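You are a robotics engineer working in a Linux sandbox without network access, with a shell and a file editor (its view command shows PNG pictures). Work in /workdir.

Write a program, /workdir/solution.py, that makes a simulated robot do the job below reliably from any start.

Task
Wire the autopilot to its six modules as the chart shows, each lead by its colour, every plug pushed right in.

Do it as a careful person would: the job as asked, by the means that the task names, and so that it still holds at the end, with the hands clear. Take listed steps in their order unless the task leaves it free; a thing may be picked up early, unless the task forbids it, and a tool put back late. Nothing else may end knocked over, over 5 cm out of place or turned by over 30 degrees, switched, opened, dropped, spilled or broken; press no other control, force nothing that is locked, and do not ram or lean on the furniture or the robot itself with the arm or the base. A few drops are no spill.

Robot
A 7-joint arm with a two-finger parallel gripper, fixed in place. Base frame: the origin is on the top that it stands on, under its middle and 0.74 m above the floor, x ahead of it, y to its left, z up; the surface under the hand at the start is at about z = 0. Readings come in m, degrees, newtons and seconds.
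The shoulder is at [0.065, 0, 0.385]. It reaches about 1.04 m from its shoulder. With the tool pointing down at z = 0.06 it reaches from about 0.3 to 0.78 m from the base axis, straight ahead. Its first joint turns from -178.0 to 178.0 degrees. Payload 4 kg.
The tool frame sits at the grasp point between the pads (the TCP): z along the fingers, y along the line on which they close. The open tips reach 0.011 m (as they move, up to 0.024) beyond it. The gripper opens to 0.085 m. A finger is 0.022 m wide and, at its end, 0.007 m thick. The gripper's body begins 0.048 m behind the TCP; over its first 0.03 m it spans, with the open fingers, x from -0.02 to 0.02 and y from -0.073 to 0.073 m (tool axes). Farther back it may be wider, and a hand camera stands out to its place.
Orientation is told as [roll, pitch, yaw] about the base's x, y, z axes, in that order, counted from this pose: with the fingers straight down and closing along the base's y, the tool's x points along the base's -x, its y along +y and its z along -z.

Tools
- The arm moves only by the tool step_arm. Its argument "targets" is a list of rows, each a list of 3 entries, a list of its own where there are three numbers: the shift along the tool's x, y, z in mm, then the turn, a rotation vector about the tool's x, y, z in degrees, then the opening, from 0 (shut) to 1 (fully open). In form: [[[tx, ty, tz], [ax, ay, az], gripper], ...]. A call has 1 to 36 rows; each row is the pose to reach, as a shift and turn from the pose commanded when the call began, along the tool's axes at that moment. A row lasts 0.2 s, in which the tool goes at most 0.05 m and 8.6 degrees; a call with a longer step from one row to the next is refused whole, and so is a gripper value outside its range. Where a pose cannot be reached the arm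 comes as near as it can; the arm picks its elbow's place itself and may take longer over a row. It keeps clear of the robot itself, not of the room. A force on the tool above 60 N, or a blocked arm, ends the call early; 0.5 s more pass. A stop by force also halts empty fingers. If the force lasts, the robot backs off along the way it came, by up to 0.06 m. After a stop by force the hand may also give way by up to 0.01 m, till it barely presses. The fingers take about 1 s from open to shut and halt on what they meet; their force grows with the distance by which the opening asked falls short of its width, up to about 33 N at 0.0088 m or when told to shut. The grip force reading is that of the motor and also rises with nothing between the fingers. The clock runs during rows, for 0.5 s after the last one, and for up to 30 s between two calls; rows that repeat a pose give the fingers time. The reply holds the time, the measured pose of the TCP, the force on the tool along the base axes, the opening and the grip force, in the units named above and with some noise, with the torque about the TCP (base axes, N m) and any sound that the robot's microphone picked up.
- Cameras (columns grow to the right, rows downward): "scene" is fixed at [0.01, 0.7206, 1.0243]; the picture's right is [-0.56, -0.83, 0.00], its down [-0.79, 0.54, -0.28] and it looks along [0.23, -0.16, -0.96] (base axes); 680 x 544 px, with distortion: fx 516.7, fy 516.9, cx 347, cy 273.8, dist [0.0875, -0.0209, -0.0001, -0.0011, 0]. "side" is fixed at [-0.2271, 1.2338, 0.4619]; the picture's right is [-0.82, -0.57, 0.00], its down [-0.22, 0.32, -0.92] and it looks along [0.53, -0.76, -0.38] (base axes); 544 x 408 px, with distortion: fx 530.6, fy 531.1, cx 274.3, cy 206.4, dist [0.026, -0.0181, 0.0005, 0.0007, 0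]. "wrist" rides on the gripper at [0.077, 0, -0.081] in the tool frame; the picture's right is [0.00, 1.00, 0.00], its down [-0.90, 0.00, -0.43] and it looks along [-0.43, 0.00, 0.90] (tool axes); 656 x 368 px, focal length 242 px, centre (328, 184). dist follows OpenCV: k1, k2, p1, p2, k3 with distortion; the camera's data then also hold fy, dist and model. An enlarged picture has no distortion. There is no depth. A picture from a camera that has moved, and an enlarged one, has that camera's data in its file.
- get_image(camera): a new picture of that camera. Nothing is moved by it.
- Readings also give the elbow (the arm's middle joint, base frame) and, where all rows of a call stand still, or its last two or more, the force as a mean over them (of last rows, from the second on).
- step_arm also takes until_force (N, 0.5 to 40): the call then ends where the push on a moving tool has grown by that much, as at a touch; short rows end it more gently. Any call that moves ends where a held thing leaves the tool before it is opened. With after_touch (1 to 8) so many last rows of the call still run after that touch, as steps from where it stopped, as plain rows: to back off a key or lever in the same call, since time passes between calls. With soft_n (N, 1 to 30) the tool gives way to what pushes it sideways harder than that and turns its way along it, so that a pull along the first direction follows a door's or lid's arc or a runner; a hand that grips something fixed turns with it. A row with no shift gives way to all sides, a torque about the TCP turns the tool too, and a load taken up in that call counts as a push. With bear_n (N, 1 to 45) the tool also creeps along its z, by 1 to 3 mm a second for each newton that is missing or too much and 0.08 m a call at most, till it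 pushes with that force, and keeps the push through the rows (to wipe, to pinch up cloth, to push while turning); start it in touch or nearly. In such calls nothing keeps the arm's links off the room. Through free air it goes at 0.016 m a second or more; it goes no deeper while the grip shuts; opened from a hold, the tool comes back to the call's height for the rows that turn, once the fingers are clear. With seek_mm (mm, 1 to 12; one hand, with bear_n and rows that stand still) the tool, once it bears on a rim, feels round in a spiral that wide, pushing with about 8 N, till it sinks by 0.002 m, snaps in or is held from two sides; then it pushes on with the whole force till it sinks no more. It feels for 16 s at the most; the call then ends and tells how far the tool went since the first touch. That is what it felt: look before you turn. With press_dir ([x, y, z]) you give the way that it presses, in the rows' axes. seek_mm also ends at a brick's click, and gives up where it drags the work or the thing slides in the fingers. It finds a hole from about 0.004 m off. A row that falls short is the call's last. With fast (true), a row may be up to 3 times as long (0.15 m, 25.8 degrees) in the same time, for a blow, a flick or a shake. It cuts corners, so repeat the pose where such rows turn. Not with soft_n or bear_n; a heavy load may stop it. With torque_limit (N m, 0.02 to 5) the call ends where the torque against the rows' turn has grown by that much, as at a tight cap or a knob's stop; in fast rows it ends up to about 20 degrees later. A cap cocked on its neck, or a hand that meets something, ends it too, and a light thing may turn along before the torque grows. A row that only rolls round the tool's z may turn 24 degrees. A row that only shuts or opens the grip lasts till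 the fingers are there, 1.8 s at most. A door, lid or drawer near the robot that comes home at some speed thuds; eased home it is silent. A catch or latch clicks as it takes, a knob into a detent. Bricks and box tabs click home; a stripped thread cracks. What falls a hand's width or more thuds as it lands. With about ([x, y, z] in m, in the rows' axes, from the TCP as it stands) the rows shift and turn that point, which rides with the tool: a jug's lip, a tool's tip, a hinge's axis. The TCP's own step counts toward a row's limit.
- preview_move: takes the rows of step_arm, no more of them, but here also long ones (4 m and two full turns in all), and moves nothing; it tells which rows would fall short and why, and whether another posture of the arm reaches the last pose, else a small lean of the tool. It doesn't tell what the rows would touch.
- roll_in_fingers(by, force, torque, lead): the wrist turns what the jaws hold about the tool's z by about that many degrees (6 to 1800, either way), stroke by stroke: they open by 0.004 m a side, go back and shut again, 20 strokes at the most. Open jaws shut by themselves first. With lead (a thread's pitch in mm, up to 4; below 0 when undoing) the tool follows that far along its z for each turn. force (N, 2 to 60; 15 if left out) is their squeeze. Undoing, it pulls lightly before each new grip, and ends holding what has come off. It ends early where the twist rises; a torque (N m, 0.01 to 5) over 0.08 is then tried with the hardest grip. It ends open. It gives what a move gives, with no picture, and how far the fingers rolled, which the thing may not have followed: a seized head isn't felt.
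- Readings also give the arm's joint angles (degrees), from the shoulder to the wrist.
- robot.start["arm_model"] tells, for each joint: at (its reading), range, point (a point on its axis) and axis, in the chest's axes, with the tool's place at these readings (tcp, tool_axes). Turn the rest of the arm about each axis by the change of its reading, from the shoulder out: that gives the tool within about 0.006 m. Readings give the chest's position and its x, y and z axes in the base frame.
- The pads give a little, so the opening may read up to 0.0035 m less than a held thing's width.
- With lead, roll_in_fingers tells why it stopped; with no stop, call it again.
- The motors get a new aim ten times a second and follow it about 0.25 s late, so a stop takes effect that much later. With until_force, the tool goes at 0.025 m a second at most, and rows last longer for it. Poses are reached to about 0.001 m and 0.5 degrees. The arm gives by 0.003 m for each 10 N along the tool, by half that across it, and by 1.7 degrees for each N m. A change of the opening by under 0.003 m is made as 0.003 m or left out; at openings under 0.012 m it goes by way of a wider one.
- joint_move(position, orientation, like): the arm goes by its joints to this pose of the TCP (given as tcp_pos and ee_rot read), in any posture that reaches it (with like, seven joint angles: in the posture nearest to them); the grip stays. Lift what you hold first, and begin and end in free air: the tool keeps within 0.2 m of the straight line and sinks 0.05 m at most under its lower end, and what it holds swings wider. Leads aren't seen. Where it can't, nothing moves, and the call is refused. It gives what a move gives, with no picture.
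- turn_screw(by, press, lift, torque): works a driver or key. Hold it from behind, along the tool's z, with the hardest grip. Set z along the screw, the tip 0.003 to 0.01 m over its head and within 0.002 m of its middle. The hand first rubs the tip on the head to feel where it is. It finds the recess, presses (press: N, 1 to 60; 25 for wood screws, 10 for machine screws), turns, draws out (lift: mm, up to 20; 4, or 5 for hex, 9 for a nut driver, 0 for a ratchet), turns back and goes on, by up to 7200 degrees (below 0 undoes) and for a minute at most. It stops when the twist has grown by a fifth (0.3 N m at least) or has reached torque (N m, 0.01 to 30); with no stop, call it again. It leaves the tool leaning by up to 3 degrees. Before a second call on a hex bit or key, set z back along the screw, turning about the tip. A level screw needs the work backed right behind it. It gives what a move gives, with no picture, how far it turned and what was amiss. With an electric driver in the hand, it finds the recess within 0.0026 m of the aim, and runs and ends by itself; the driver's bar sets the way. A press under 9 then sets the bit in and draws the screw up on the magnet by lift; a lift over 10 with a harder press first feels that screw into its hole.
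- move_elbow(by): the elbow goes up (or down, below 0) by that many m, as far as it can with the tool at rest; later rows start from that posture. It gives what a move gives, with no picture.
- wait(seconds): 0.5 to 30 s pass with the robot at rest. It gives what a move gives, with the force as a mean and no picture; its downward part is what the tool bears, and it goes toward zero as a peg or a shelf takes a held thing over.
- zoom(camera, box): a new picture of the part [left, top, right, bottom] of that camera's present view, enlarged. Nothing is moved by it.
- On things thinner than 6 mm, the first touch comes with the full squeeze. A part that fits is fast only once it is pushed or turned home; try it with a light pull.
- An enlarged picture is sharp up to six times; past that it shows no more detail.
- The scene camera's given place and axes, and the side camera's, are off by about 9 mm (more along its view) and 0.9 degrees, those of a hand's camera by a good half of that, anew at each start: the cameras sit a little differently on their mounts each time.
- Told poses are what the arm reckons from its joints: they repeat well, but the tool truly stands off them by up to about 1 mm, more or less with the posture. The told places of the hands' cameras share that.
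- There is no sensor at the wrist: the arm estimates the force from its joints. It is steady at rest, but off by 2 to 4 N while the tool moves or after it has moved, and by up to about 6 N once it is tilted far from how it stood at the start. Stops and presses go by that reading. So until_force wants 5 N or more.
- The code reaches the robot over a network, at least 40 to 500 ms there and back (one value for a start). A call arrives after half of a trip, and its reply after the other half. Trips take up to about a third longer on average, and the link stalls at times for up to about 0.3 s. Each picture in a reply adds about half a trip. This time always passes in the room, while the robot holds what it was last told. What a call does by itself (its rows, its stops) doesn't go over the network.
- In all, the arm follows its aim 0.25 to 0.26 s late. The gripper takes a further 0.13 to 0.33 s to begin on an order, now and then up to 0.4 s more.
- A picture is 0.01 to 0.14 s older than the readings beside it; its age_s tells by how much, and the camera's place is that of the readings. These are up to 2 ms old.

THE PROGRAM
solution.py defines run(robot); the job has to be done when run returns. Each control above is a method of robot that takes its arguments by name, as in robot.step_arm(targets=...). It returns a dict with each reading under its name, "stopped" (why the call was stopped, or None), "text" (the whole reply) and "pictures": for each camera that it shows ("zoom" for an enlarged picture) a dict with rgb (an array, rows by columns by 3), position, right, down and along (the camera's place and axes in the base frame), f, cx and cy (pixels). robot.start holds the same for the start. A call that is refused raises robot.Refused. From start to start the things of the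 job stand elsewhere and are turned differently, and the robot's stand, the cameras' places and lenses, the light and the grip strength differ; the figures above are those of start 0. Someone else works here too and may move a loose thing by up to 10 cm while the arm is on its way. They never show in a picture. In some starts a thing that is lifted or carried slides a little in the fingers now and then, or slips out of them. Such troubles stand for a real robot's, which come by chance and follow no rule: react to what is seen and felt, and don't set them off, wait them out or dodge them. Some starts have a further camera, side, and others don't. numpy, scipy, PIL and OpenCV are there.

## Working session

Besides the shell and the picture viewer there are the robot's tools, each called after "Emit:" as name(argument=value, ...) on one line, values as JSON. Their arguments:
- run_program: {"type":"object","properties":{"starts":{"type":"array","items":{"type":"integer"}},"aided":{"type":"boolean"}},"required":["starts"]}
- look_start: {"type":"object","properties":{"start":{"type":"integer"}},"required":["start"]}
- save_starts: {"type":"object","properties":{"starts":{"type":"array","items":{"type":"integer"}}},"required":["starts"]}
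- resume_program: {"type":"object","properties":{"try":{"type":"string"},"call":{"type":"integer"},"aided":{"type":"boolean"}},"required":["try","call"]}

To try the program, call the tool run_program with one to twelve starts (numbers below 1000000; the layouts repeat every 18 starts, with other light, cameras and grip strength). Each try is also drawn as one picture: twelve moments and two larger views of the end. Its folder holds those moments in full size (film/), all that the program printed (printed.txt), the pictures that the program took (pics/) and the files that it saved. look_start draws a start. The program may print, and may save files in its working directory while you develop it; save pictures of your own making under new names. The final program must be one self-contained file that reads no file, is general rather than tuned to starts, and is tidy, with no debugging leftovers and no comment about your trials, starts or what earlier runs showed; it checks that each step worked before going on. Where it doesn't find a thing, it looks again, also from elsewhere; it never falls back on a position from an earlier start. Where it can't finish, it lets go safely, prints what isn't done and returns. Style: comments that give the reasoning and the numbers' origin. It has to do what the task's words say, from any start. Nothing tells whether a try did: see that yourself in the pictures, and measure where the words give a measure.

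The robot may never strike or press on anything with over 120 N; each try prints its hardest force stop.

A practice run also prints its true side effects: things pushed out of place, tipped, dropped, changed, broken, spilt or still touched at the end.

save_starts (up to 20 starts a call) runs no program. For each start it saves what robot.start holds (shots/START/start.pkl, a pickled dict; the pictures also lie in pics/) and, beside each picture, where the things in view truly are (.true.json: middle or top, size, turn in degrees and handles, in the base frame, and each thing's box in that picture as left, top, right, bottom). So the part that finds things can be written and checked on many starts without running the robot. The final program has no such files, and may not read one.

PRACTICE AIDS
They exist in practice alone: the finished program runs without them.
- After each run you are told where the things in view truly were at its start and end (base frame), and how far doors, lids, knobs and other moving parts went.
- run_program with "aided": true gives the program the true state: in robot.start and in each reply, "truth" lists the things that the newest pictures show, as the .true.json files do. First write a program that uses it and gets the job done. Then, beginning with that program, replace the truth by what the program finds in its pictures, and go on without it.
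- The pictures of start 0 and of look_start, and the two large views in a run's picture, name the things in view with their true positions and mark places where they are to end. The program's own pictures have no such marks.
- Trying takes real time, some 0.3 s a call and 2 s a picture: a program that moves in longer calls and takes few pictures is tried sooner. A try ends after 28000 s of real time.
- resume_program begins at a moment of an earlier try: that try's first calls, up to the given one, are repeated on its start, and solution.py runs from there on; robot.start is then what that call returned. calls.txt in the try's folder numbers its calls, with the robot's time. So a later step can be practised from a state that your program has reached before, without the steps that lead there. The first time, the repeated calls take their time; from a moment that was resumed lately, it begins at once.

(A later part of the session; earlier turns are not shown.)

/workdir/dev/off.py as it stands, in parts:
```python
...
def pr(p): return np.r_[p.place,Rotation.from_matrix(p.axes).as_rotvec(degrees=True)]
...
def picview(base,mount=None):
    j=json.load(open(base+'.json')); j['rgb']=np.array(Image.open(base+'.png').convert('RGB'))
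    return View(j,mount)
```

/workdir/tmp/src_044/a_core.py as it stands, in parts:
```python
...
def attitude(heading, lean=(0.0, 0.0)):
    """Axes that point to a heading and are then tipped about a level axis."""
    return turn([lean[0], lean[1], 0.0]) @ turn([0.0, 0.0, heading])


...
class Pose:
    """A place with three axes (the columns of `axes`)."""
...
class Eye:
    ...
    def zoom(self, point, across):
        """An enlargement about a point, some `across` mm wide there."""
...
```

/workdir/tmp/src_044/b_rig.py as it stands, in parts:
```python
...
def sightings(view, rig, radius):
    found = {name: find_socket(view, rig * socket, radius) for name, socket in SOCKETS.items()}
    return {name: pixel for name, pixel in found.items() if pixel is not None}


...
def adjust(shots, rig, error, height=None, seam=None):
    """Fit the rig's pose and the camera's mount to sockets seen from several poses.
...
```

```bash
cd /workdir && sed -n 330,660p src/e_job.py
```

```text
    def pick(self, plug):
        """Grip a plug by its sides."""
        width, held = self.close_on(plug, self.gripping(plug), OPEN, 2 * BODY[1])
        # A leaning hand turns the 14 mm body only about half way square to its pads, so that
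        # it reads up to 2 mm wider.
        if not 12.0 < width < 16.5:
            raise Trouble("the fingers did not close on the plug's sides")
        self.held, self.missed = Pose(held.place, turn(held.rotvec * [0.5, 1, 1])), []

    def pinch(self, plug):
        """Grip a plug by its cable. That works at any roll, but kinks the cable: a last resort."""
        cable = Pose(plug.at([-PINCH.place[0], 0, 0]), attitude(plug.heading))
        hand = self.arm.within_reach(cable.raised(-PINCH.place[2] - 1.0), [0, 0, PINCH.place[2]])
        width, held = self.close_on(plug, hand, 14.0, 0.0)
        # The pads sink round the cable, which then reads 1.1 to 2.4 mm.
        if not 0.6 < width < 7.0:
            raise Trouble("the fingers did not close on the cable")
        self.held, self.missed = Pose(PINCH.place, held.axes), []

    def tip_over(self, plug):
        """Topple a plug that lies on its side, with a finger that rises as it sweeps across."""
        hand = plug.upright.raised(underside(plug) + BODY[1] + TIP - plug.place[2])
        side = -1 if plug.axes[:, 2] @ hand.axes[:, 1] > 0 else 1
        self.missed.append(plug.place)
        self.arm.go(hand.raised(40), hand.raised(15), opening=OPEN, pace=25.0)
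        if self.arm.move(hand, pace=4.0, until_force=8):
            self.arm.move(hand.shifted(0, 19 * side, 6), pace=3.0, until_force=8)

    def rake_in(self, plug):
        """Draw a plug nearer with the shut fingers, till the hand need lean only a little."""
        out = attitude(bearing(plug.place - self.arm.shoulder))[:, 0]
        # Over 60 mm at a stroke, the cable would pull the plug off the fingers' face.
        for way in range(20, 61, 5):
            if self.skew(Pose(plug.place - way * out, plug.axes)) < SKEW - 4.0:
                break
        # The tips touch the plug 15 mm from its middle, and are set down 12 mm farther out.
        start, end = (Pose(plug.at([-8, 0, 0]) + off * out + (TIP - BODY[2]) * UP, attitude(plug.heading))
                      for off in (27.0, 15.0 - way))
        start, end = (self.grounded(self.arm.within_reach(hand, [0, 0, -TIP]), 0.0, underside(plug) + 1.0)
                      for hand in (start, end))
        self.missed.append(plug.place)
        self.arm.go(start.shifted(z=50), start.shifted(z=20), opening=0.0, pace=25.0)
        if self.arm.move(start, pace=4.0, until_force=8):
            self.arm.move(end, pace=5.0, until_force=12)

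    def way_to_take(self, plug):
        """The best way of dealing with a loose plug that has not just failed."""
        on_plate = self.on_plate(plug.place)
        if plug.tilt > (28.0 if on_plate else 40.0):
            # Following the plug, the gripper's knuckles would come down on the modules.
            has_room = not on_plate and self.arm.reaches(plug.upright.raised(TIP))
            ways = [self.tip_over, self.pinch] if has_room else [self.pinch]
        elif self.skew(plug) > SKEW:
            # Leaning by over 23 degrees, the higher finger passes over a cable too.
            ways = [self.rake_in, self.pinch] if self.skew(plug) < 23.0 else [self.rake_in]
        else:
            ways = [self.pick, self.pinch]
        return ways[self.misses(plug) % len(ways)]

    def let_go(self):
        self.held = None
        self.arm.grip(max(OPEN, self.arm.width + 4.0))
        here = self.arm.pose
        self.arm.move(here.shifted(z=12), here.shifted(z=45), pace=15.0)

    def put_down(self, colour, alone):
        """Lay down whatever is held, so that the lead can be taken up afresh from the free mat.

        A loose lead has its other end there already; else this end is carried there.
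        """
        arm = self.arm
        if self.held is not None:
            self.lying[colour] = arm.pose * self.held
        if self.held is not None and arm.width > 0.6 and not self.in_socket(self.lying[colour]):
            self.lying[colour] = parking = self.parking(colour)
            here = arm.pose
            low = self.above(here.place, here.heading, LOW)
            arm.move(low, pace=15.0)
            if not alone:
                low = self.above(parking.at([-self.held.place[0], 0, 0]), parking.heading, LOW)
                arm.move(low, pace=5.0, until_force=12)
            arm.move(arm.commanded.raised(TABLE_Z + TIP - LOW), pace=4.0, until_force=5)
        self.let_go()

    # ---- carrying and plugging

    def nose(self, name):
        """Where the held plug's tip is in a socket's frame; at home x is 7 mm."""
        return self.socket(name).local((self.arm.pose * self.held).at([NOSE_TIP, 0, 0]))

    def aimed(self, name, nose, pitch=0.0):
        """The hand's pose that puts the tip there, in line with the socket or pitched down."""
        tip = self.held.shifted(NOSE_TIP)
        hand = self.socket(name) * Pose(nose, turn([0, pitch, 0])) * tip.inverse()
        return self.arm.within_reach(hand, tip.place)

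    def drape(self, end, slant):
        """Lift a whole lead and take the hand to `end` with the lead trailing at a slant behind it."""
        here = self.arm.pose
        # Moving back over the lead while rising peels it off without dragging it.
        self.arm.go(*(self.above(here.at([-back, 0, 0]), here.heading, height)
                      for back, height in ((5, 40), (30, 110), (90, 200), (130, HANGING))), pace=30.0)
        # The far plug is set down and then drawn forward, which topples it flat. It hangs
        # turned by as much as the held one is rolled, so the hand turns that much back.
        line = Pose(end.place, attitude(end.heading + slant))
        path = [self.above(line.at([-back, 0, 0]), line.heading - self.held.rotvec[0], height)
                for back, height in ((170, HANGING), (170, 225), (120, 185), (60, 135), (18, 95))]
        self.arm.go(path[0], pace=30.0)
        self.arm.go(*path[1:], end, pace=14.0)

    def bring_lead(self, name):
        """Carry a whole lead to a port so that its far end comes to lie behind the plate."""
        # To the socket's inner side neither fingers nor cable hide it from the camera. The
        # slant keeps the far plug on the mat, which is too short for the lead straight behind.
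        side = inward(name)
        self.drape(self.socket(name).shifted(-7 - self.held.place[0], 24 * side, 80), -20 * side)

    def lay_out(self, name):
        """Carry a whole lead to lie along the strip of mat behind the plate."""
        self.drape(self.over_rig(-125, -130 * inward(name), 80.0, -90 * inward(name)), 0.0)

    def bring_end(self, name, other):
        """Carry the free end of a lead so that the slack ends up behind the plug."""
        here, socket, anchor = self.arm.pose, self.socket(name), self.socket(other).at([-20, 0, 0])
        # Of the 212 mm of cable, the more is to spare, the longer the straight run-up.
        spare = 200.0 - np.linalg.norm(socket.at([-20, 0, 0]) - anchor)
        run_up = socket.at([-NOSE_TIP - 25.0 - 0.6 * spare, 0, 0])
        self.arm.go(self.above(here.place + 0.03 * (anchor - here.place), here.heading, 25.0),
                    self.above(here.place + 0.08 * (anchor - here.place), here.heading, LOW),
                    self.above(here.place + 0.4 * (run_up - here.place), socket.heading, LOW),
                    self.above(run_up, socket.heading, LOW),
                    self.aimed(name, IN_SIGHT), pace=18.0)

    def check_grip(self):
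        """Look how the plug sits in the fingers now."""
        view = self.eye.zoom((self.arm.pose * self.held).at([3, 0, 0]), 70)
        hand = self.eye.hand(view)
        plug, support = fit_held_plug(view, hand * self.held)
        now = hand.inverse() * plug
        log("held", "w", self.arm.width, pr(self.held), "->", pr(now), support)  # DBG
        dump("held", view=vd(view), hand=pd(hand), held=pd(self.held), plug=pd(plug))  # DBG
        if self.arm.width < 12.0:
            raise Trouble("the plug has slipped out")
        roll, pitch, _ = now.rotvec
        # Farther back, or pitched more, the fingers would meet the socket before the plug is home.
        if not 1.5 < now.place[0] < 11.0 or abs(pitch) > 10.0:
            raise Trouble("the plug has slid in the fingers")
        # A rolled plug may turn square under the push. The socket allows 5 degrees either
        # way, so half the roll suits both cases. A small pitch is within the picture's error.
        self.held = Pose(now.place, turn([roll / 2, pitch * (abs(pitch) > 4.5), 0.0]))

    def check_socket(self, name):
        """Look where the socket is now: the plate is loose, and creeps under the pushes."""
        here = self.arm.commanded
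        # The plug's nose, a finger or the cable may be in the line of sight.
        for back, aside in ((0, 0), (6, 0), (3, 8), (3, -8)):
            if back:
                self.arm.go(here.shifted(-back, aside))
            view = self.eye.zoom(self.socket(name).place, 110)
            shifts = {other: view.on_level(pixel, self.level) - self.socket(other).place
                      for other, pixel in sightings(view, self.rig, 7.0).items()}
            dump("aim", view=vd(view), name=name, rig=pd(self.rig))  # DBG
            log("   shifts", name, {k: (v @ self.socket(name).axes)[:2] for k, v in shifts.items()})  # DBG
            if shifts:
                shift = shifts.get(name, np.median(list(shifts.values()), 0))
                self.rig = Pose(self.rig.place + shift, self.rig.axes)
                return True
        return False

    def push(self, name, pitch):
        """Push the held plug home. Only the latch's click counts as proof."""
        arm, way = self.arm, self.socket(name).axes[:, 0]
        def report(*a): log("push", name, *a, pr(self.socket(name).inverse() * arm.pose * self.held.shifted(NOSE_TIP)), arm.force @ self.socket(name).axes, arm.width)  # DBG
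        arm.go(self.aimed(name, [-9, 0, min(0.7 * self.nose(name)[2], 28.0)]),
               self.aimed(name, [-5, 0, 5], pitch), pace=12.0)
        arm.go(self.aimed(name, [-3, 0, 0], pitch), pace=4.0)
        clicked = arm.bear([arm.commanded] * 3, way, bear_n=PUSH, seek_mm=5)
        report("seek", pitch, clicked)  # DBG
        # A plug that has wedged part way in comes free when it is rocked.
        for pitch in (-2.5, -5.5, 1.5, -8.5):
            if clicked or self.nose(name)[0] < 2.0 or arm.width < 12.0:
                break
            rows = arm.rows([self.aimed(name, self.nose(name), pitch)], 5.0)
            clicked = arm.bear(rows + rows[-1:] * 10, way, bear_n=PUSH)
            report("rock", pitch, clicked)  # DBG
        return clicked

    def draw_back(self, name):
        """Take the held plug out of a socket; even the latch lets go at about 8 N."""
        _, y, z = nose = self.nose(name)
        self.arm.move(self.aimed(name, nose, -1.0), self.aimed(name, [-4, y, z]), pace=2.0, until_force=20)
        # It rises at once: farther back the fingers would hook a neighbour's cable.
        if self.nose(name)[0] > -1.0 or not self.arm.move(self.aimed(name, [-5, 0, IN_SIGHT[2]]),
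                                                          pace=4.0, until_force=10):
            raise Trouble("the plug is stuck in " + name)
        self.arm.go(self.aimed(name, IN_SIGHT), pace=18.0)

    def insert(self, name, trust_rig):
        # In feeling for the hole the hand gives way and tips nose down by some 4 degrees,
        # which would wedge the plug, so it starts that much up.
        for pitch in (-4.5, -7.0, -2.0):
            self.check_grip()
            if not self.check_socket(name) and not trust_rig:
                raise Trouble("the socket is not to be seen")
            if self.push(name, pitch):
                return
            self.draw_back(name)
        raise Trouble("the plug does not click into " + name)

    def connect(self, name, other, trust_rig):
        """Put a plug into one socket; `other` is the one for the lead's other end."""
        colour, alone = self.wiring[name], other not in self.seated
        plug = self.locate(colour, 2 if alone else 1)
        if self.begun(other, plug):
            name = other
        if self.begun(name, plug):
            self.pick(plug)
            self.draw_back(name)
        else:
            take = self.way_to_take(plug)
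            if take == self.rake_in and alone and self.patient:
                raise Later
            take(plug)
            if take != self.pick:
                if self.held is None:
                    self.lying[colour] = plug.upright
                elif alone:
                    self.lay_out(name)
                raise Trouble("the plug lies awkwardly, so it is laid afresh first")
            if alone:
                self.bring_lead(name)
            else:
                self.bring_end(name, other)
        self.insert(name, trust_rig)
        self.seated.add(name)
        self.let_go()
        if alone:
            self.lying[colour] = self.parking(colour)

    def wire(self, name, other):
        for attempt in range(8):
            if name in self.seated:
                break
            try:
                # After a mishap the rig has just been found again, so a hidden socket is no bar.
                self.connect(name, other, trust_rig=attempt > 0)
            except Later:
                break
            except (Trouble, self.robot.Refused) as trouble:
                print("%s: %s" % (name, trouble))
                log("TROUBLE", name, trouble)  # DBG
                self.put_down(self.wiring[name], other not in self.seated)
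                self.find_rig()
                dump("trouble", view=vd(self.eye.look()), name=name, rig=pd(self.rig))  # DBG
        return name in self.seated

    def leads(self):
        """Pairs of port and module. Those far apart come first: their cables lie flat and
        out of the way, while near pairs leave a wide loop on the plate."""
        pairs = [(port, module) for port in PORTS for module in MODULES
                 if self.wiring[port] == self.wiring[module]]
        return sorted(pairs, key=lambda ends: -np.linalg.norm(SOCKETS[ends[0]].local(SOCKETS[ends[1]].place)))

    def inspect(self):
        """Measure each plug again, as a snagged cable may have drawn it out."""
        plugs = {}
        # Round the plate: along the left modules, the ports and the right modules.
        for name in sorted(self.seated, key=lambda name: -bearing(SOCKETS[name].place)):
            home = self.home(name)
            plug = self.measure(self.wiring[name], home)
            log("inspect", name, plug and pr(home.inverse() * plug))  # DBG
            if plug is not None:
                plugs[name] = plug
                continue
            # It is either hidden by cables or gone; then its socket shows empty.
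            self.travel(self.above(home.place, home.heading, 80.0))
            if find_socket(self.eye.zoom(home.place, 110), self.socket(name), 7.0) is not None:
                self.seated.remove(name)
        if plugs:
            # What they have in common is the plate's creep.
            self.rig = readjust(self.rig, lambda rig: [
                (rig * SOCKETS[name]).shifted(-BODY[0]).local(plug.place)[:2]
                for name, plug in plugs.items()])
        for name, plug in plugs.items():
            # The measurements scatter by 0.5 mm.
            if self.home(name).local(plug.place)[0] < -1.3:
                self.seated.remove(name)
                self.lying[self.wiring[name]] = plug
        log("depths", [self.home(name).local(plug.place)[0] for name, plug in plugs.items()], len(self.seated))  # DBG

    def wire_leads(self):
        for port, module in self.leads():
            if self.wire(port, module):
                self.wire(module, port)

    def wire_all(self):
        self.wire_leads()
        # The leads that lay before those out of reach are now out of the rake's way.
        self.patient = False
        for _ in range(3):
            self.wire_leads()
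            self.inspect()
            if len(self.seated) == len(SOCKETS):
                break
        self.travel(self.over_rig(10, 0, 200.0))


def run(robot):
    job = Job(robot)
    hook(job)  # DBG
    try:
        job.find_rig()
        job.wiring = job.read_wiring()
        job.wire_all()
    except (Trouble, robot.Refused) as trouble:
        print("Giving up:", trouble)
        job.let_go()
    missing = [name for name in SOCKETS if name not in job.seated]
    print("Not plugged in: " + ", ".join(missing) if missing else "All twelve plugs are home.")
```

```bash
cd /workdir && cat tmp/s1.py; cat dev/off.py; cat dev/dbg.py; cat dev/sum.py; cat src/c_plug.py src/d_chart.py
```

```text
exec(open('/workdir/dev/off.py').read())
import inspect as _i
src=''.join(open(f).read() for f in sorted(glob.glob('/workdir/src/[a-z]_*.py')))
a=src.index('def find_socket'); b=src.index('def sightings')
code=src[a:b].replace('def find_socket','def fs').replace('    if match[j, i] < 0.92','    return match[j,i],(i-n)*cell,(j-m)*cell,n*cell,m*cell\n    if match[j, i] < 0.92')
exec(code)
ims=[]
for run,k,rig in (('046_start188','007',Pose([532,-185,30],attitude(42))),('046_start194','007',Pose([523,103,30],attitude(-49))),('046_start194','016',Pose([523,103,30],attitude(-48)))):
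    fs_=sorted(glob.glob(f'runs/{run}/pics/*zoom.png')); base=fs_[0 if k=='007' else 1][:-4]
    v=picview(base); print(base)
    im=np.ascontiguousarray(v.rgb[:,:,::-1].astype('u1'))
    for n in PORTS:
        print(n,np.round(fs(v,rig*SOCKETS[n],13.0),2))
        cv2.circle(im,tuple(int(x) for x in v.project((rig*SOCKETS[n]).place)),3,(255,0,255),-1)
    ims.append(im)
mont(ims,'tmp/m.png',2)
import pickle,json,time,sys,glob
sys.path.insert(0,'/workdir/dev'); from mont import mont
exec(''.join(open(f).read() for f in sorted(glob.glob('/workdir/src/[a-z]_*.py'))))
np.set_printoptions(precision=2,suppress=True,linewidth=200)
def mkview(d):
    v=View.__new__(View); v.rgb=d['rgb'].astype('f'); v.told=Pose(*d['told']); v.camera=Pose(*d['cam']); v.focal=d['focal']; v.centre=d['centre']; v.dist=None; return v
def L(f): return pickle.load(open(f,'rb'))
def draw(v,pose,gamma=1,col=(255,0,255),im=None):
    if im is None: im=np.ascontiguousarray((255*(v.rgb[:,:,::-1]/255)**gamma).astype('u1'))
    for p in v.project(pose.at(silhouette(pose.local(v.camera.place))[0])): cv2.circle(im,tuple(int(round(x*16)) for x in p),20,col,-1,cv2.LINE_AA,4)
    return im
def pr(p): return np.r_[p.place,Rotation.from_matrix(p.axes).as_rotvec(degrees=True)]
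def truerig(s):
    t={}
    for f in glob.glob(f'shots/{s}/pics/*.true.json'):
        for o in json.load(open(f))['things']: t[o['name']]=o
    for a,b in (('blue','yellow'),('red','green'),('purple','white')):
        if a+' signal lead' in t and b+' signal lead' in t:
            A,B=(1000*np.array(t[c+' signal lead']['centre']) for c in (a,b))
            return Pose([*((A+B)/2)[:2],30.6],attitude(bearing(A-B)-90))
from PIL import Image
def picview(base,mount=None):
    j=json.load(open(base+'.json')); j['rgb']=np.array(Image.open(base+'.png').convert('RGB'))
    return View(j,mount)


import pickle as _pk
_J=[None,0]
_LF=open('log.txt','w'); _CF=open('moves.txt','w')
def hook(job):
    _J[0]=job
    arm=job.arm; step=arm.step
    def logged(shifts,**o):
        p=arm.pose; t0=arm.reading['time_s']; ok=step(shifts,**o); r=arm.reading
        print('%6.1f %4.1fs %2d rows'%(r['time_s'],r['time_s']-t0,len(shifts)),'miss',arm.pose.place-shifts[-1].place,'at',arm.pose.place,'h %.1f t %.1f'%(arm.pose.heading,arm.pose.tilt),'F',arm.force,'w %.1f'%arm.width,'q',np.round(r['joint angles']).astype(int),r.get('heard',''),r['stopped'] or '',*[l for l in r['text'].split('\n') if not l.startswith(('time_s','tcp_pos','ee_rot','contact_f','wrist_t','grip_w','finger_f','joint a','elbow','chest','mean f','joints allow','heard'))],file=_CF,flush=True)
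        return ok
    arm.step=logged
def _f(a):
    if isinstance(a,(float,np.floating)): return '%.2f'%a
    if isinstance(a,(list,tuple)): return '['+', '.join(_f(x) for x in a)+']'
    if isinstance(a,dict): return '{'+', '.join(k+':'+_f(x) for k,x in a.items())+'}'
    return str(a)
def log(*a):
    r=_J[0].arm.reading
    print('%6.1f'%r['time_s'],*[_f(x) for x in a],file=_LF,flush=True)
def dump(name,/,**k):
    _J[1]+=1
    k['q']=_J[0].arm.reading['joint angles']; k['t']=_J[0].arm.reading['time_s']
    _pk.dump(k,open('d%03d_%s.pkl'%(_J[1],name),'wb'))
def vd(view):
    return dict(rgb=view.rgb.astype(np.uint8),told=(view.told.place,view.told.axes),cam=(view.camera.place,view.camera.axes),focal=view.focal,centre=view.centre)
def pd(p): return (p.place,p.axes)
def pr(p): return np.r_[p.place,Rotation.from_matrix(p.axes).as_rotvec(degrees=True)]
np.set_printoptions(precision=1,suppress=True,linewidth=200)
import re,glob,sys
for f in sorted(glob.glob('runs/%s/log.txt'%sys.argv[1])):
    L=open(f).read().split('\n'); print('==',f[5:-8],'seam',*[l[12:24] for l in L if ' seam ' in l],'pushes',sum(' push ' in l for l in L),'min held',min([l.split()[-1] for l in L if ' held ' in l] or [0]))
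    for l in L:
        if ' depths ' in l or 'TROUBLE' in l or (' push ' in l and 'False' in l) or l.endswith('None') or 'shifts' in l and '{}' in l: print('  ',l[:130])
        m=re.search(r'held w .*?\[([^\]]*)\] -> \[([^\]]*)\]',l)
        if m:
            a,b=([float(x) for x in g.split()] for g in m.groups())
            if abs(a[0]-b[0])>2.5 or abs(a[3]-b[3])>5 or abs(a[4]-b[4])>5: print('  ',l[:130])


# ------------------------------------------------------------------ plugs

# A plug's frame: the middle of its body, x out of the nose, z through the flat side.
# Its sizes are triangulated from wrist pictures.
BODY = vec(10.0, 7.0, 5.0)      # half sizes; the edges are rounded by 0.8 mm
NOSE = vec(3.5, 4.5, 2.0)
NOSE_TIP = BODY[0] + 2 * NOSE[0]
BOOT = ((-10.0, 3.2), (-16.0, 2.0))   # x and radius at both ends of the cable's cone
WHOLE = LEFT, RIGHT, ENDS, METAL, CONE = range(5)   # the parts of its outline
SHELL = LEFT, RIGHT, ENDS


def underside(plug):
    """The height of a plug's lowest point."""
    return plug.place[2] - abs(plug.axes[2]) @ (BODY - 0.8) - 0.8


def plug_edges():
    """Points on a plug's edges: place, direction, the two faces there, rounding, part."""
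    rows, unit = [], np.eye(3)
    for middle, half, rounding in ((0.0, BODY, 0.8), (BODY[0] + NOSE[0], NOSE, 0.2)):
        for along, (i, j) in enumerate(((1, 2), (0, 2), (0, 1))):
            for a, b in itertools.product((unit[i], -unit[i]), (unit[j], -unit[j])):
                if middle and a[0] < 0:
                    continue
                part = METAL if middle else ENDS if along else LEFT if a[1] > 0 else RIGHT
                for s in np.linspace(-1, 1, max(2, int(half[along] * 0.8))) * (half[along] - 1.2):
                    place = middle * unit[0] + (a + b) * (half - rounding) + s * unit[along]
                    rows.append([*place, *unit[along], *a, *b, rounding, part])
    for x, radius in np.linspace(*BOOT, 9)[1::2]:
        rows += [[x, 0, 0, side, 0, 0, 0, 0, 0, 0, 0, 0, radius, CONE] for side in (1, -1)]
    rows = np.array(rows)
    return rows[:, 0:3], rows[:, 3:6], rows[:, 6:9], rows[:, 9:12], rows[:, 12], rows[:, 13]


PLUG_EDGES = plug_edges()


def silhouette(eye_point):
    """The plug's outline as seen from a point of its frame: places, directions, parts."""
    place, along, face_a, face_b, rounding, part = PLUG_EDGES
    sight = eye_point - place
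    normal = np.cross(along, sight)
    normal /= np.linalg.norm(normal, axis=1, keepdims=True)
    normal[(normal * (face_a + face_b)).sum(1) < 0] *= -1
    rim = ((normal * face_a).sum(1) > -0.02) & ((normal * face_b).sum(1) > -0.02)
    place = place + rounding[:, None] * normal
    # The body hides what lies behind it, and gives no contrast to the cone before it.
    ends = (np.array([-BODY, BODY])[:, None] - place) / (sight + 1e-9)
    enter, leave = ends.min(0).max(1), ends.max(0).min(1)
    covered = (enter < leave) & np.where(part == METAL, leave > 0, part == CONE)
    keep = rim & ~covered
    return place[keep], along[keep], part[keep]


def edge_field(rgb, blur, pixels_per_mm):
    """Edges as vectors of doubled angle, of length near 1 however strong the edge is.

    Logarithms make an edge in the hand's shadow count like one in the light.
    """
    sigma = max(0.7, blur * pixels_per_mm)
    image = cv2.GaussianBlur(np.log(rgb + 15), (0, 0), sigma)
    gx, gy = (cv2.Sobel(image, cv2.CV_32F, *order, ksize=1) * sigma for order in ((1, 0), (0, 1)))
    xx, yy, xy = (gx * gx).sum(2), (gy * gy).sum(2), (gx * gy).sum(2)
    nearby = cv2.dilate(xx + yy, np.ones((int(4 * sigma) | 1,) * 2))
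    # The 0.1 is about a step of 7 % in brightness: fainter edges count for less.
    return np.dstack([xx - yy, 2 * xy]) / (nearby + 0.1 ** 2)[..., None]


def edge_support(view, field, places, axes, outline):
    """For many poses at once, the edge strength at each point of the plug's outline."""
    points = places[:, None] + outline[0] @ axes.transpose(0, 2, 1)
    uv = view.project(points)
    d = view.project(points + outline[1] @ axes.transpose(0, 2, 1)) - uv
    edges = cv2.remap(field, np.clip(uv, -1e4, 1e4).astype(np.float32), None, cv2.INTER_LINEAR)
    dx, dy = d[..., 0], d[..., 1]
    across = edges[..., 0] * (dy * dy - dx * dx) - edges[..., 1] * 2 * dx * dy
    return across / (dx * dx + dy * dy + 1e-9)


def fit_plug(views, guess, spread, blurs):
    """The plug pose near a guess whose outline lies best on the pictures' edges.

    `spread` tells how far off the guess may be, in mm along and degrees about its own
    axes. Random poses are drawn and narrowed round the best, on ever sharper edges.
    """
    random = np.random.default_rng(0)
    spread = np.array(spread, float)
    views = [view.around(guess.place, 40.0) for view in views]
    mean, cover, pose = np.zeros(6), np.eye(6), guess
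    for blur in blurs:
        fields = [edge_field(view.rgb, blur, view.pixels_per_mm(guess.place)) for view in views]
        cover = cover + np.diag(np.minimum(vec(1, 1, 1, 4, 4, 4) * blur / spread, 1) ** 2) / 4
        for _ in range(6):
            draws = random.multivariate_normal(mean, cover, 500)
            places = guess.at(draws[:, :3] * spread[:3])
            axes = guess.axes @ turn(draws[:, 3:] * spread[3:])
            support = np.mean([edge_support(view, field, places, axes,
                                            silhouette(pose.local(view.camera.place))).mean(1)
                               for view, field in zip(views, fields)], 0)
            # A slight pull to the guess decides whatever the pictures leave open.
            best = draws[np.argsort(0.01 * (draws ** 2).sum(1) - support)[:50]]
            mean, cover = best.mean(0), 0.8 * np.cov(best.T) + 0.2 * cover
            pose = guess * Pose(mean[:3] * spread[:3], turn(mean[3:] * spread[3:]))
    return pose


def likeness(view, plug, colour, blur, parts=WHOLE):
    """From 0 to 1, how surely the picture shows a plug of that colour in that pose.

    Its body has to have the colour, and every part of its outline has to lie on an edge.
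    """
    view = view.around(plug.place, 40.0)
    field = edge_field(view.rgb, blur, view.pixels_per_mm(plug.place))
    outline = silhouette(plug.local(view.camera.place))
    support = edge_support(view, field, plug.place[None], plug.axes[None], outline)[0]
    means = [support[outline[2] == part].mean() for part in parts if part in outline[2]]
    body = view.sample(grid(plug, np.arange(-7, 8), np.arange(-4, 5)))
    return float(colour_map(body, colour).mean() * np.exp(np.log(np.clip(means, 0.02, 1)).mean()))


def spot_plugs(view, colour, points, free):
    """Plugs of a colour that lie flat or on a side: (likeness, pose), best first.

    `points` is a square grid at the height of their tops; `free` tells where one can be.
    """
    cell = points[0, 1, 0] - points[0, 0, 0]
    top = view.sample(points)
    field = edge_field(top, 1.3, 1 / cell)
    # Seen from above, a body is a rectangle of edges round a patch of its colour.
    places, directions, parts = silhouette(vec(0, 0, 1e4))
    headings, shapes = np.arange(0, 180, 12), []
    for heading in headings:
        pattern, axes = np.zeros((2, 25, 25), np.float32), attitude(heading)
        for place, (dx, dy, _) in zip(places[parts <= ENDS] @ axes.T, directions[parts <= ENDS] @ axes.T):
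            i, j = np.rint(place[:2] / cell).astype(int) + 12
            pattern[:, j, i] += vec(dy * dy - dx * dx, -2 * dx * dy) / np.sum(parts <= ENDS)
        shapes.append(sum(cv2.filter2D(field[..., k], -1, pattern[k]) for k in (0, 1)))
    patch = cv2.erode(cv2.blur(colour_map(top, colour), (3, 3)), np.ones((5, 5)))
    score = np.max(shapes, 0) * patch * view.shows(points, 10) * free
    found = []
    for _ in range(8):
        j, i = np.unravel_index(score.argmax(), score.shape)
        if score[j, i] < 0.15:
            break
        heading = headings[np.argmax([shape[j, i] for shape in shapes])]
        fits = []
        for roll, depth in ((0, BODY[2]), (90, 2 * BODY[2] - BODY[1])):
            for about in (0, 180):
                guess = Pose(points[j, i] - depth * UP, attitude(heading + about) @ turn([roll, 0, 0]))
                fit = fit_plug([view], guess, [2, 2, 1.5, 6, 6, 6], (1.0, 0.5))
                fits.append((likeness(view, fit, colour, 0.5), fit))
            if max(f[0] for f in fits) > 0.4:
                break
        found.append(max(fits, key=lambda f: f[0]))
        cv2.circle(score, (int(i), int(j)), int(14 / cell), 0.0, -1)
    return sorted(found, key=lambda f: -f[0])


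def triangulate_plug(views, guess, colour, plugged):
    """A plug's pose from close pictures, or None unless two of them show it.

    One outline fits several poses, so the pictures are first fitted together, from several
    starts. Then each is fitted by itself, so that a slight error in a camera's pose can't
    smear the outline, and the lines of sight give the place.
    """
    # A socket hides a plug's nose, and holds it level to within 4 degrees. A loose one
    # may be rolled, or be stood on its nose by a cable that arches up.
    parts, shifts, tilts, spread = (
        (SHELL, (0, -3, 3), [(0, 0)], [2.5, 2.5, 0.7, 2, 3, 3]) if plugged else
        (WHOLE, (0, -7, 7), [(0, 0), (90, 0), (0, 25), (45, 0), (-45, 0), (90, 25)], [3, 3, 4, 12, 10, 8]))
    best, fits = 0.0, []
    for shift, (roll, pitch) in itertools.product(shifts, tilts):
        start = guess * Pose([shift, 0, 0], turn([roll, 0, 0]))
        start = Pose(start.place, turn(pitch * guess.upright.axes[:, 1]) @ start.axes)
        rough = fit_plug(views, start, spread, (1.5, 0.8))
        fine = [(view, fit_plug([view], rough, [1.5, 1.5, 1.5, 5, 5, 5], (0.6, 0.3, 0.15))) for view in views]
        scores = [likeness(view, fit, colour, 0.3, parts) for view, fit in fine]
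        second = sorted(scores)[-2]
        if second > best:
            best, fits = second, [pair for pair, score in zip(fine, scores) if score >= second]
        if best > 0.5:
            break
    log("   likeness", best, shift, roll, pitch)  # DBG
    # A true fit scores 0.45 to 0.75 in each picture, less where cables cross a seated plug.
    # A loose one taken back to front or with the wrong side up scores up to 0.4.
    if best < (0.3 if plugged else 0.42):
        return None
    weights = []
    for view, fit in fits:
        ray = fit.place - view.camera.place
        # Along its ray a picture tells only by the plug's size, some thirty times less well.
        weights.append(np.eye(3) - 0.999 * np.outer(ray, ray) / (ray @ ray))
    place = np.linalg.solve(sum(weights), sum(w @ fit.place for w, (_, fit) in zip(weights, fits)))
    axes = Rotation.from_matrix([fit.axes for _, fit in fits]).mean().as_matrix()
    # A plug is the same either way up.
    return Pose(place, axes if axes[2, 2] >= 0 else axes * [1, -1, -1])


def fit_held_plug(view, expected):
    """A held plug's pose and the mean edge strength on it.

    The fingers fix its middle and its heading, and crowd its sides with edges of their
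    own, so only the edges that run across it are used. One picture can't tell a shift
    along the plug from one along the fingers; it is taken to be the first.
    """
    # x, z and the spans in y of: back below and beside the cone, back top, front top, nose.
    edges = [(-9.8, -4.8, (3.6, 5.6)), (-9.4, 4.9, (1, 3, 5)), (9.8, 4.8, (1, 3, 5)), (NOSE_TIP, 2, (2,))]
    places = np.array([(x, side * y, z) for x, z, ys in edges for y in ys for side in (1, -1)])
    outline = places, np.tile([0.0, 1.0, 0.0], (len(places), 1))
    view = view.around(expected.place, 40.0)
    field = edge_field(view.rgb, 0.4, view.pixels_per_mm(expected.place))
    shift, roll, pitch = (m.ravel() for m in np.meshgrid(
        np.arange(-10, 10.1, 0.25), np.arange(-24, 24.1, 1.5), np.arange(-24, 24.1, 3.0)))
    middles = expected.at(np.outer(shift, [1, 0, 0]))
    axes = expected.axes @ turn(np.c_[roll, pitch, 0 * roll])
    support = np.concatenate([edge_support(view, field, middles[part], axes[part], outline).mean(1)
                              for part in np.array_split(np.arange(len(shift)), 4)])
    # Where the picture leaves it open, the plug has stayed as it was.
    best = np.argmax(support - 0.01 * abs(shift) - 0.003 * abs(roll) - 0.008 * abs(pitch))
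    return Pose(middles[best], axes[best]), float(support[best])


# ------------------------------------------------------------------ the chart

# The sheet leans back behind the autopilot. Its frame: x up along it, y to the left.
CHART_FOOT = vec(174.0, 0.0, TABLE_Z)
CHART_LEAN, CHART_HALF_WIDTH, CHART_TOP = 27.0, 212.0, 245.0
# The drawing shows the rig from above, each module as a box of its own colour, and a
# 13 mm square in a lead's colour at each socket. Places are measured on the sheet.
CHART_BOXES = {"blue": (113, 155), "teal": (54, 157), "red": (170, -156), "green": (112, -157)}
CHART_SQUARES = {name: (206, 79 - 32.1 * k) for k, name in enumerate(PORTS)}
CHART_SQUARES.update({"GPS": (177, 119), "MODEM": (119, 120), "RANGE": (60, 122),
                      "RECEIVER": (162, -122), "ESC": (104, -123), "CAMERA": (45, -124)})
LEADS = ["red", "yellow", "green", "blue", "purple", "white"]


def chart_sheet(foot):
    return foot * Pose([0, 0, 0], turn([0, CHART_LEAN - 90, 0]))


# The drawing alone could pass for the rig; the rig with the chart behind it can't be mistaken.
SCENE_LOOKS = RIG_LOOKS + [(22, [(name, *CHART_FOOT + chart_sheet(Pose([6, 0, 0], np.eye(3))).at([x, y, 0]))
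                                 for name, (x, y) in CHART_BOXES.items()])]


def find_chart(view, rig):
    """Where the chart's foot stands, by the best match of its coloured boxes."""
    maps = {name: cv2.GaussianBlur(colour_map(view.rgb, name), (0, 0), 1.0) for name in CHART_BOXES}
    foot = rig.shifted(*CHART_FOOT)
    for step, count, degrees in ((10.0, 11, 4.0), (2.0, 5, 1.0)):
        shifts = grid(foot, *[step * np.arange(-count, count + 1)] * 2).reshape(-1, 1, 3)
        tried = []
        for heading in foot.heading + degrees * np.arange(-4, 5):
            sheet = chart_sheet(Pose([0, 0, 0], attitude(heading)))
            score = 0.0
            for name, (x, y) in CHART_BOXES.items():
                box = grid(sheet.shifted(x, y), np.linspace(-17, 17, 5), np.linspace(-25, 25, 6))
                score = score + view.sample(shifts + box.reshape(-1, 3), maps[name]).mean(1)
            tried.append((score.max(), Pose(shifts[score.argmax(), 0], attitude(heading))))
        foot = max(tried, key=lambda t: t[0])[1]
    return foot


def read_chart(view, foot):
    """The colour that belongs in each socket, or None if the chart can't be made out."""
    window, wiring = np.arange(-3, 4), {}
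    for name, (x, y) in CHART_SQUARES.items():
        square = view.sample(grid(chart_sheet(foot).shifted(x, y), window, window))
        votes = {colour: colour_map(square, colour).mean() for colour in LEADS}
        wiring[name] = max(votes, key=votes.get)
    # A misplaced sample would fall on the pale paper, and white would come up twice.
    once_each = all(sorted(wiring[name] for name in ends) == sorted(LEADS) for ends in (PORTS, MODULES))
    return wiring if once_each else None
```

```bash
cd /workdir && cp -r src tmp/src_047 && cat > tmp/s2.py <<'EOF'
exec(open('/workdir/dev/off.py').read())
def first_sightings(view, rig):
    tries = sorted(itertools.product(range(-8, 9, 2), (0, -10, 10)), key=lambda t: abs(t[0]) + abs(t[1]))
    out=[]
    for by, aside in tries:
        pose = rig * Pose([86.8, aside, 0], attitude(by)) * Pose([-86.8, 0, 0], np.eye(3))
        out.append(((by,aside),sightings(view, pose, 13.0)))
    return out
for run,k,rig in (('046_start188',0,Pose([532,-185,30],attitude(42))),('046_start194',0,Pose([523,103,30],attitude(-49))),('046_start194',1,Pose([523,103,30],attitude(-48)))):
    fs_=sorted(glob.glob(f'runs/{run}/pics/*zoom.png')); base=fs_[k][:-4]
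    v=picview(base); t=time.time(); o=first_sightings(v,rig); print(base,time.time()-t,[(a,len(b)) for a,b in o])
    seen=max((b for a,b in o),key=len)
    r,e=adjust([(v,seen)],rig,np.zeros(6)); print(pr(r),e)
EOF
python3 tmp/s2.py; grep -h "coarse\|TELEM" runs/047_start188/log.txt runs/047_start194/log.txt | head; cat runs/047_start188/printed.txt; tail -3 runs/047_start188/moves.txt
```

```text
runs/046_start188/pics/009_zoom 1.7447316646575928 [((0, 0), 3), ((-2, 0), 0), ((2, 0), 6), ((-4, 0), 0), ((4, 0), 6), ((-6, 0), 0), ((6, 0), 1), ((-8, 0), 0), ((8, 0), 0), ((0, -10), 3), ((0, 10), 3), ((-2, -10), 0), ((-2, 10), 0), ((2, -10), 4), ((2, 10), 6), ((-4, -10), 0), ((-4, 10), 0), ((4, -10), 4), ((4, 10), 6), ((-6, -10), 0), ((-6, 10), 0), ((6, -10), 0), ((6, 10), 2), ((-8, -10), 0), ((-8, 10), 0), ((8, -10), 0), ((8, 10), 0)]
[ 536.32 -182.46   29.08    0.      0.     44.55] [ 0.02 -0.02 -0.68  0.01  0.1   0.08]
runs/046_start194/pics/007_zoom 1.8430092334747314 [((0, 0), 0), ((-2, 0), 0), ((2, 0), 6), ((-4, 0), 0), ((4, 0), 6), ((-6, 0), 0), ((6, 0), 6), ((-8, 0), 0), ((8, 0), 0), ((0, -10), 0), ((0, 10), 0), ((-2, -10), 0), ((-2, 10), 0), ((2, -10), 5), ((2, 10), 6), ((-4, -10), 0), ((-4, 10), 0), ((4, -10), 5), ((4, 10), 6), ((-6, -10), 0), ((-6, 10), 0), ((6, -10), 5), ((6, 10), 6), ((-8, -10), 0), ((-8, 10), 0), ((8, -10), 0), ((8, 10), 0)]
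[525.02 103.11  40.2    0.     0.   -44.91] [-0.03 -0.52  4.75  0.06 -0.06  0.02]
runs/046_start194/pics/016_zoom 1.4208247661590576 [((0, 0), 4), ((-2, 0), 0), ((2, 0), 6), ((-4, 0), 0), ((4, 0), 6), ((-6, 0), 0), ((6, 0), 4), ((-8, 0), 0), ((8, 0), 0), ((0, -10), 3), ((0, 10), 4), ((-2, -10), 0), ((-2, 10), 0), ((2, -10), 5), ((2, 10), 6), ((-4, -10), 0), ((-4, 10), 0), ((4, -10), 5), ((4, 10), 6), ((-6, -10), 0), ((-6, 10), 0), ((6, -10), 3), ((6, 10), 6), ((-8, -10), 0), ((-8, 10), 0), ((8, -10), 0), ((8, 10), 0)]
[524.94 103.28  39.93   0.     0.   -44.89] [-0.03 -0.51  4.68  0.06 -0.07  0.01]
  12.9 coarse [ 532. -185.   30.    0.    0.   42.] 0.58
  20.6 coarse [ 532. -185.   30.    0.    0.   42.] 0.59
  30.8 coarse [ 532. -185.   30.    0.    0.   42.] 0.59
   5.0 coarse [523. 103.  30.   0.   0. -49.] 0.70
  14.9 coarse [523. 103.  30.   0.   0. -48.] 0.72
  16.8 [TELEM, RC IN, CAM, I2C] [525.  103.3  40.1   0.    0.  -44.9] [-0.  -0.5  4.7  0.1 -0.1  0. ]
  19.1 [TELEM, RC IN, CAM, I2C, GPS port, GPS] [523.8 103.1  42.4   0.    0.  -44.9] [-0.4  0.4  2.5  0.1 -0.2 -0. ]
 239.1    shifts RC IN {TELEM:[ 0.3 -0.5], RC IN:[ 0.3 -0.4]}
 426.8    shifts TELEM {TELEM:[0.3 0. ]}
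 439.3 push TELEM seek -4.50 True [ 7.   0.2  0.6 -1.6 -0.6  1.1] [-8.8 -1.2 -0.5] 14.00
Giving up: the arm fell short of its goal
Not plugged in: TELEM, RC IN, CAM, I2C, GPS port, MOTOR, GPS, MODEM, RANGE, RECEIVER, ESC, CAMERA
  39.4  2.0s  1 rows miss [ 6.5 -5.7 -0.1] at [ 68.5 319.2 409.9] h 90.1 t 0.2 F [-0.2 -1.4 -1.2] w 22.4 q [ 127    2   41  105   -1   74 -176]   out of reach, approached as far as the arm can: row 1 (row 1: the arm would meet the robot's body; short by 0.008 m and 0.0 degrees)
  40.4  1.0s  1 rows miss [0. 0. 0.] at [ 68.5 319.2 409.9] h 90.1 t 0.2 F [-0.2 -1.4 -1.2] w 26.4 q [ 127    2   40  105   -1   74 -176]  
  41.9  1.5s  4 rows miss [ -0.2   0.9 -19.8] at [ 68.5 320.1 435.1] h 90.1 t 0.2 F [ 0.1  0.5 -0.1] w 26.4 q [ 173    0   87  101   -1   79 -175]   out of reach, approached as far as the arm can: row 3 (row 3: the arm would meet the robot's body; short by 0.008 m and 0.0 degrees)
```

```bash
cd /workdir && cat runs/046_start189/printed.txt; grep -n "" runs/046_start189/calls.txt | sed -n 60,125p | cut -c1-220
```

```text
CAM: the plug is stuck in CAM
RC IN: the plug is stuck in RC IN
All twelve plugs are home.
60:60 121.5 s step_arm
61:61 121.8 s zoom
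62:62 123.6 s step_arm
63:63 123.9 s zoom
64:64 125.6 s step_arm
65:65 125.9 s zoom
66:66 129.4 s step_arm
67:67 129.7 s zoom
68:68 133.3 s step_arm
69:69 133.6 s zoom
70:70 135.8 s step_arm
71:71 136.1 s zoom
72:72 137.7 s step_arm
73:73 138.0 s zoom
74:74 140.6 s step_arm
75:75 142.5 s step_arm
76:76 143.7 s step_arm
77:77 145.2 s step_arm
78:78 148.9 s step_arm
79:79 154.4 s step_arm
80:80 160.2 s step_arm
81:81 160.6 s zoom
82:82 161.3 s zoom
83:83 163.7 s step_arm
84:84 165.1 s step_arm
85:85 170.7 s step_arm
86:86 172.1 s step_arm
87:87 174.1 s step_arm
88:88 175.3 s step_arm
89:89 175.7 s zoom
90:90 176.4 s zoom
91:91 178.4 s step_arm
92:92 179.6 s step_arm
93:93 197.2 s step_arm
94:94 198.2 s step_arm
95:95 201.2 s step_arm
96:96 202.2 s step_arm
97:97 204.1 s step_arm
98:98 205.8 s step_arm
99:99 211.0 s step_arm
100:100 211.3 s zoom
101:101 213.8 s step_arm
102:102 214.1 s zoom
103:103 215.6 s step_arm
104:104 216.0 s zoom
105:105 218.6 s step_arm
106:106 220.4 s step_arm
107:107 221.5 s step_arm
108:108 223.1 s step_arm
109:109 227.0 s step_arm
110:110 227.3 s zoom
111:111 228.1 s zoom
112:112 230.1 s step_arm
113:113 231.3 s step_arm
114:114 237.4 s step_arm
115:115 240.4 s step_arm
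116:116 241.4 s step_arm
117:117 242.8 s step_arm
118:118 244.4 s step_arm
119:119 248.2 s step_arm
120:120 248.5 s get_image
121:121 250.8 s zoom
122:122 251.6 s zoom
123:123 255.3 s step_arm
124:124 255.6 s zoom
125:125 257.3 s step_arm
```

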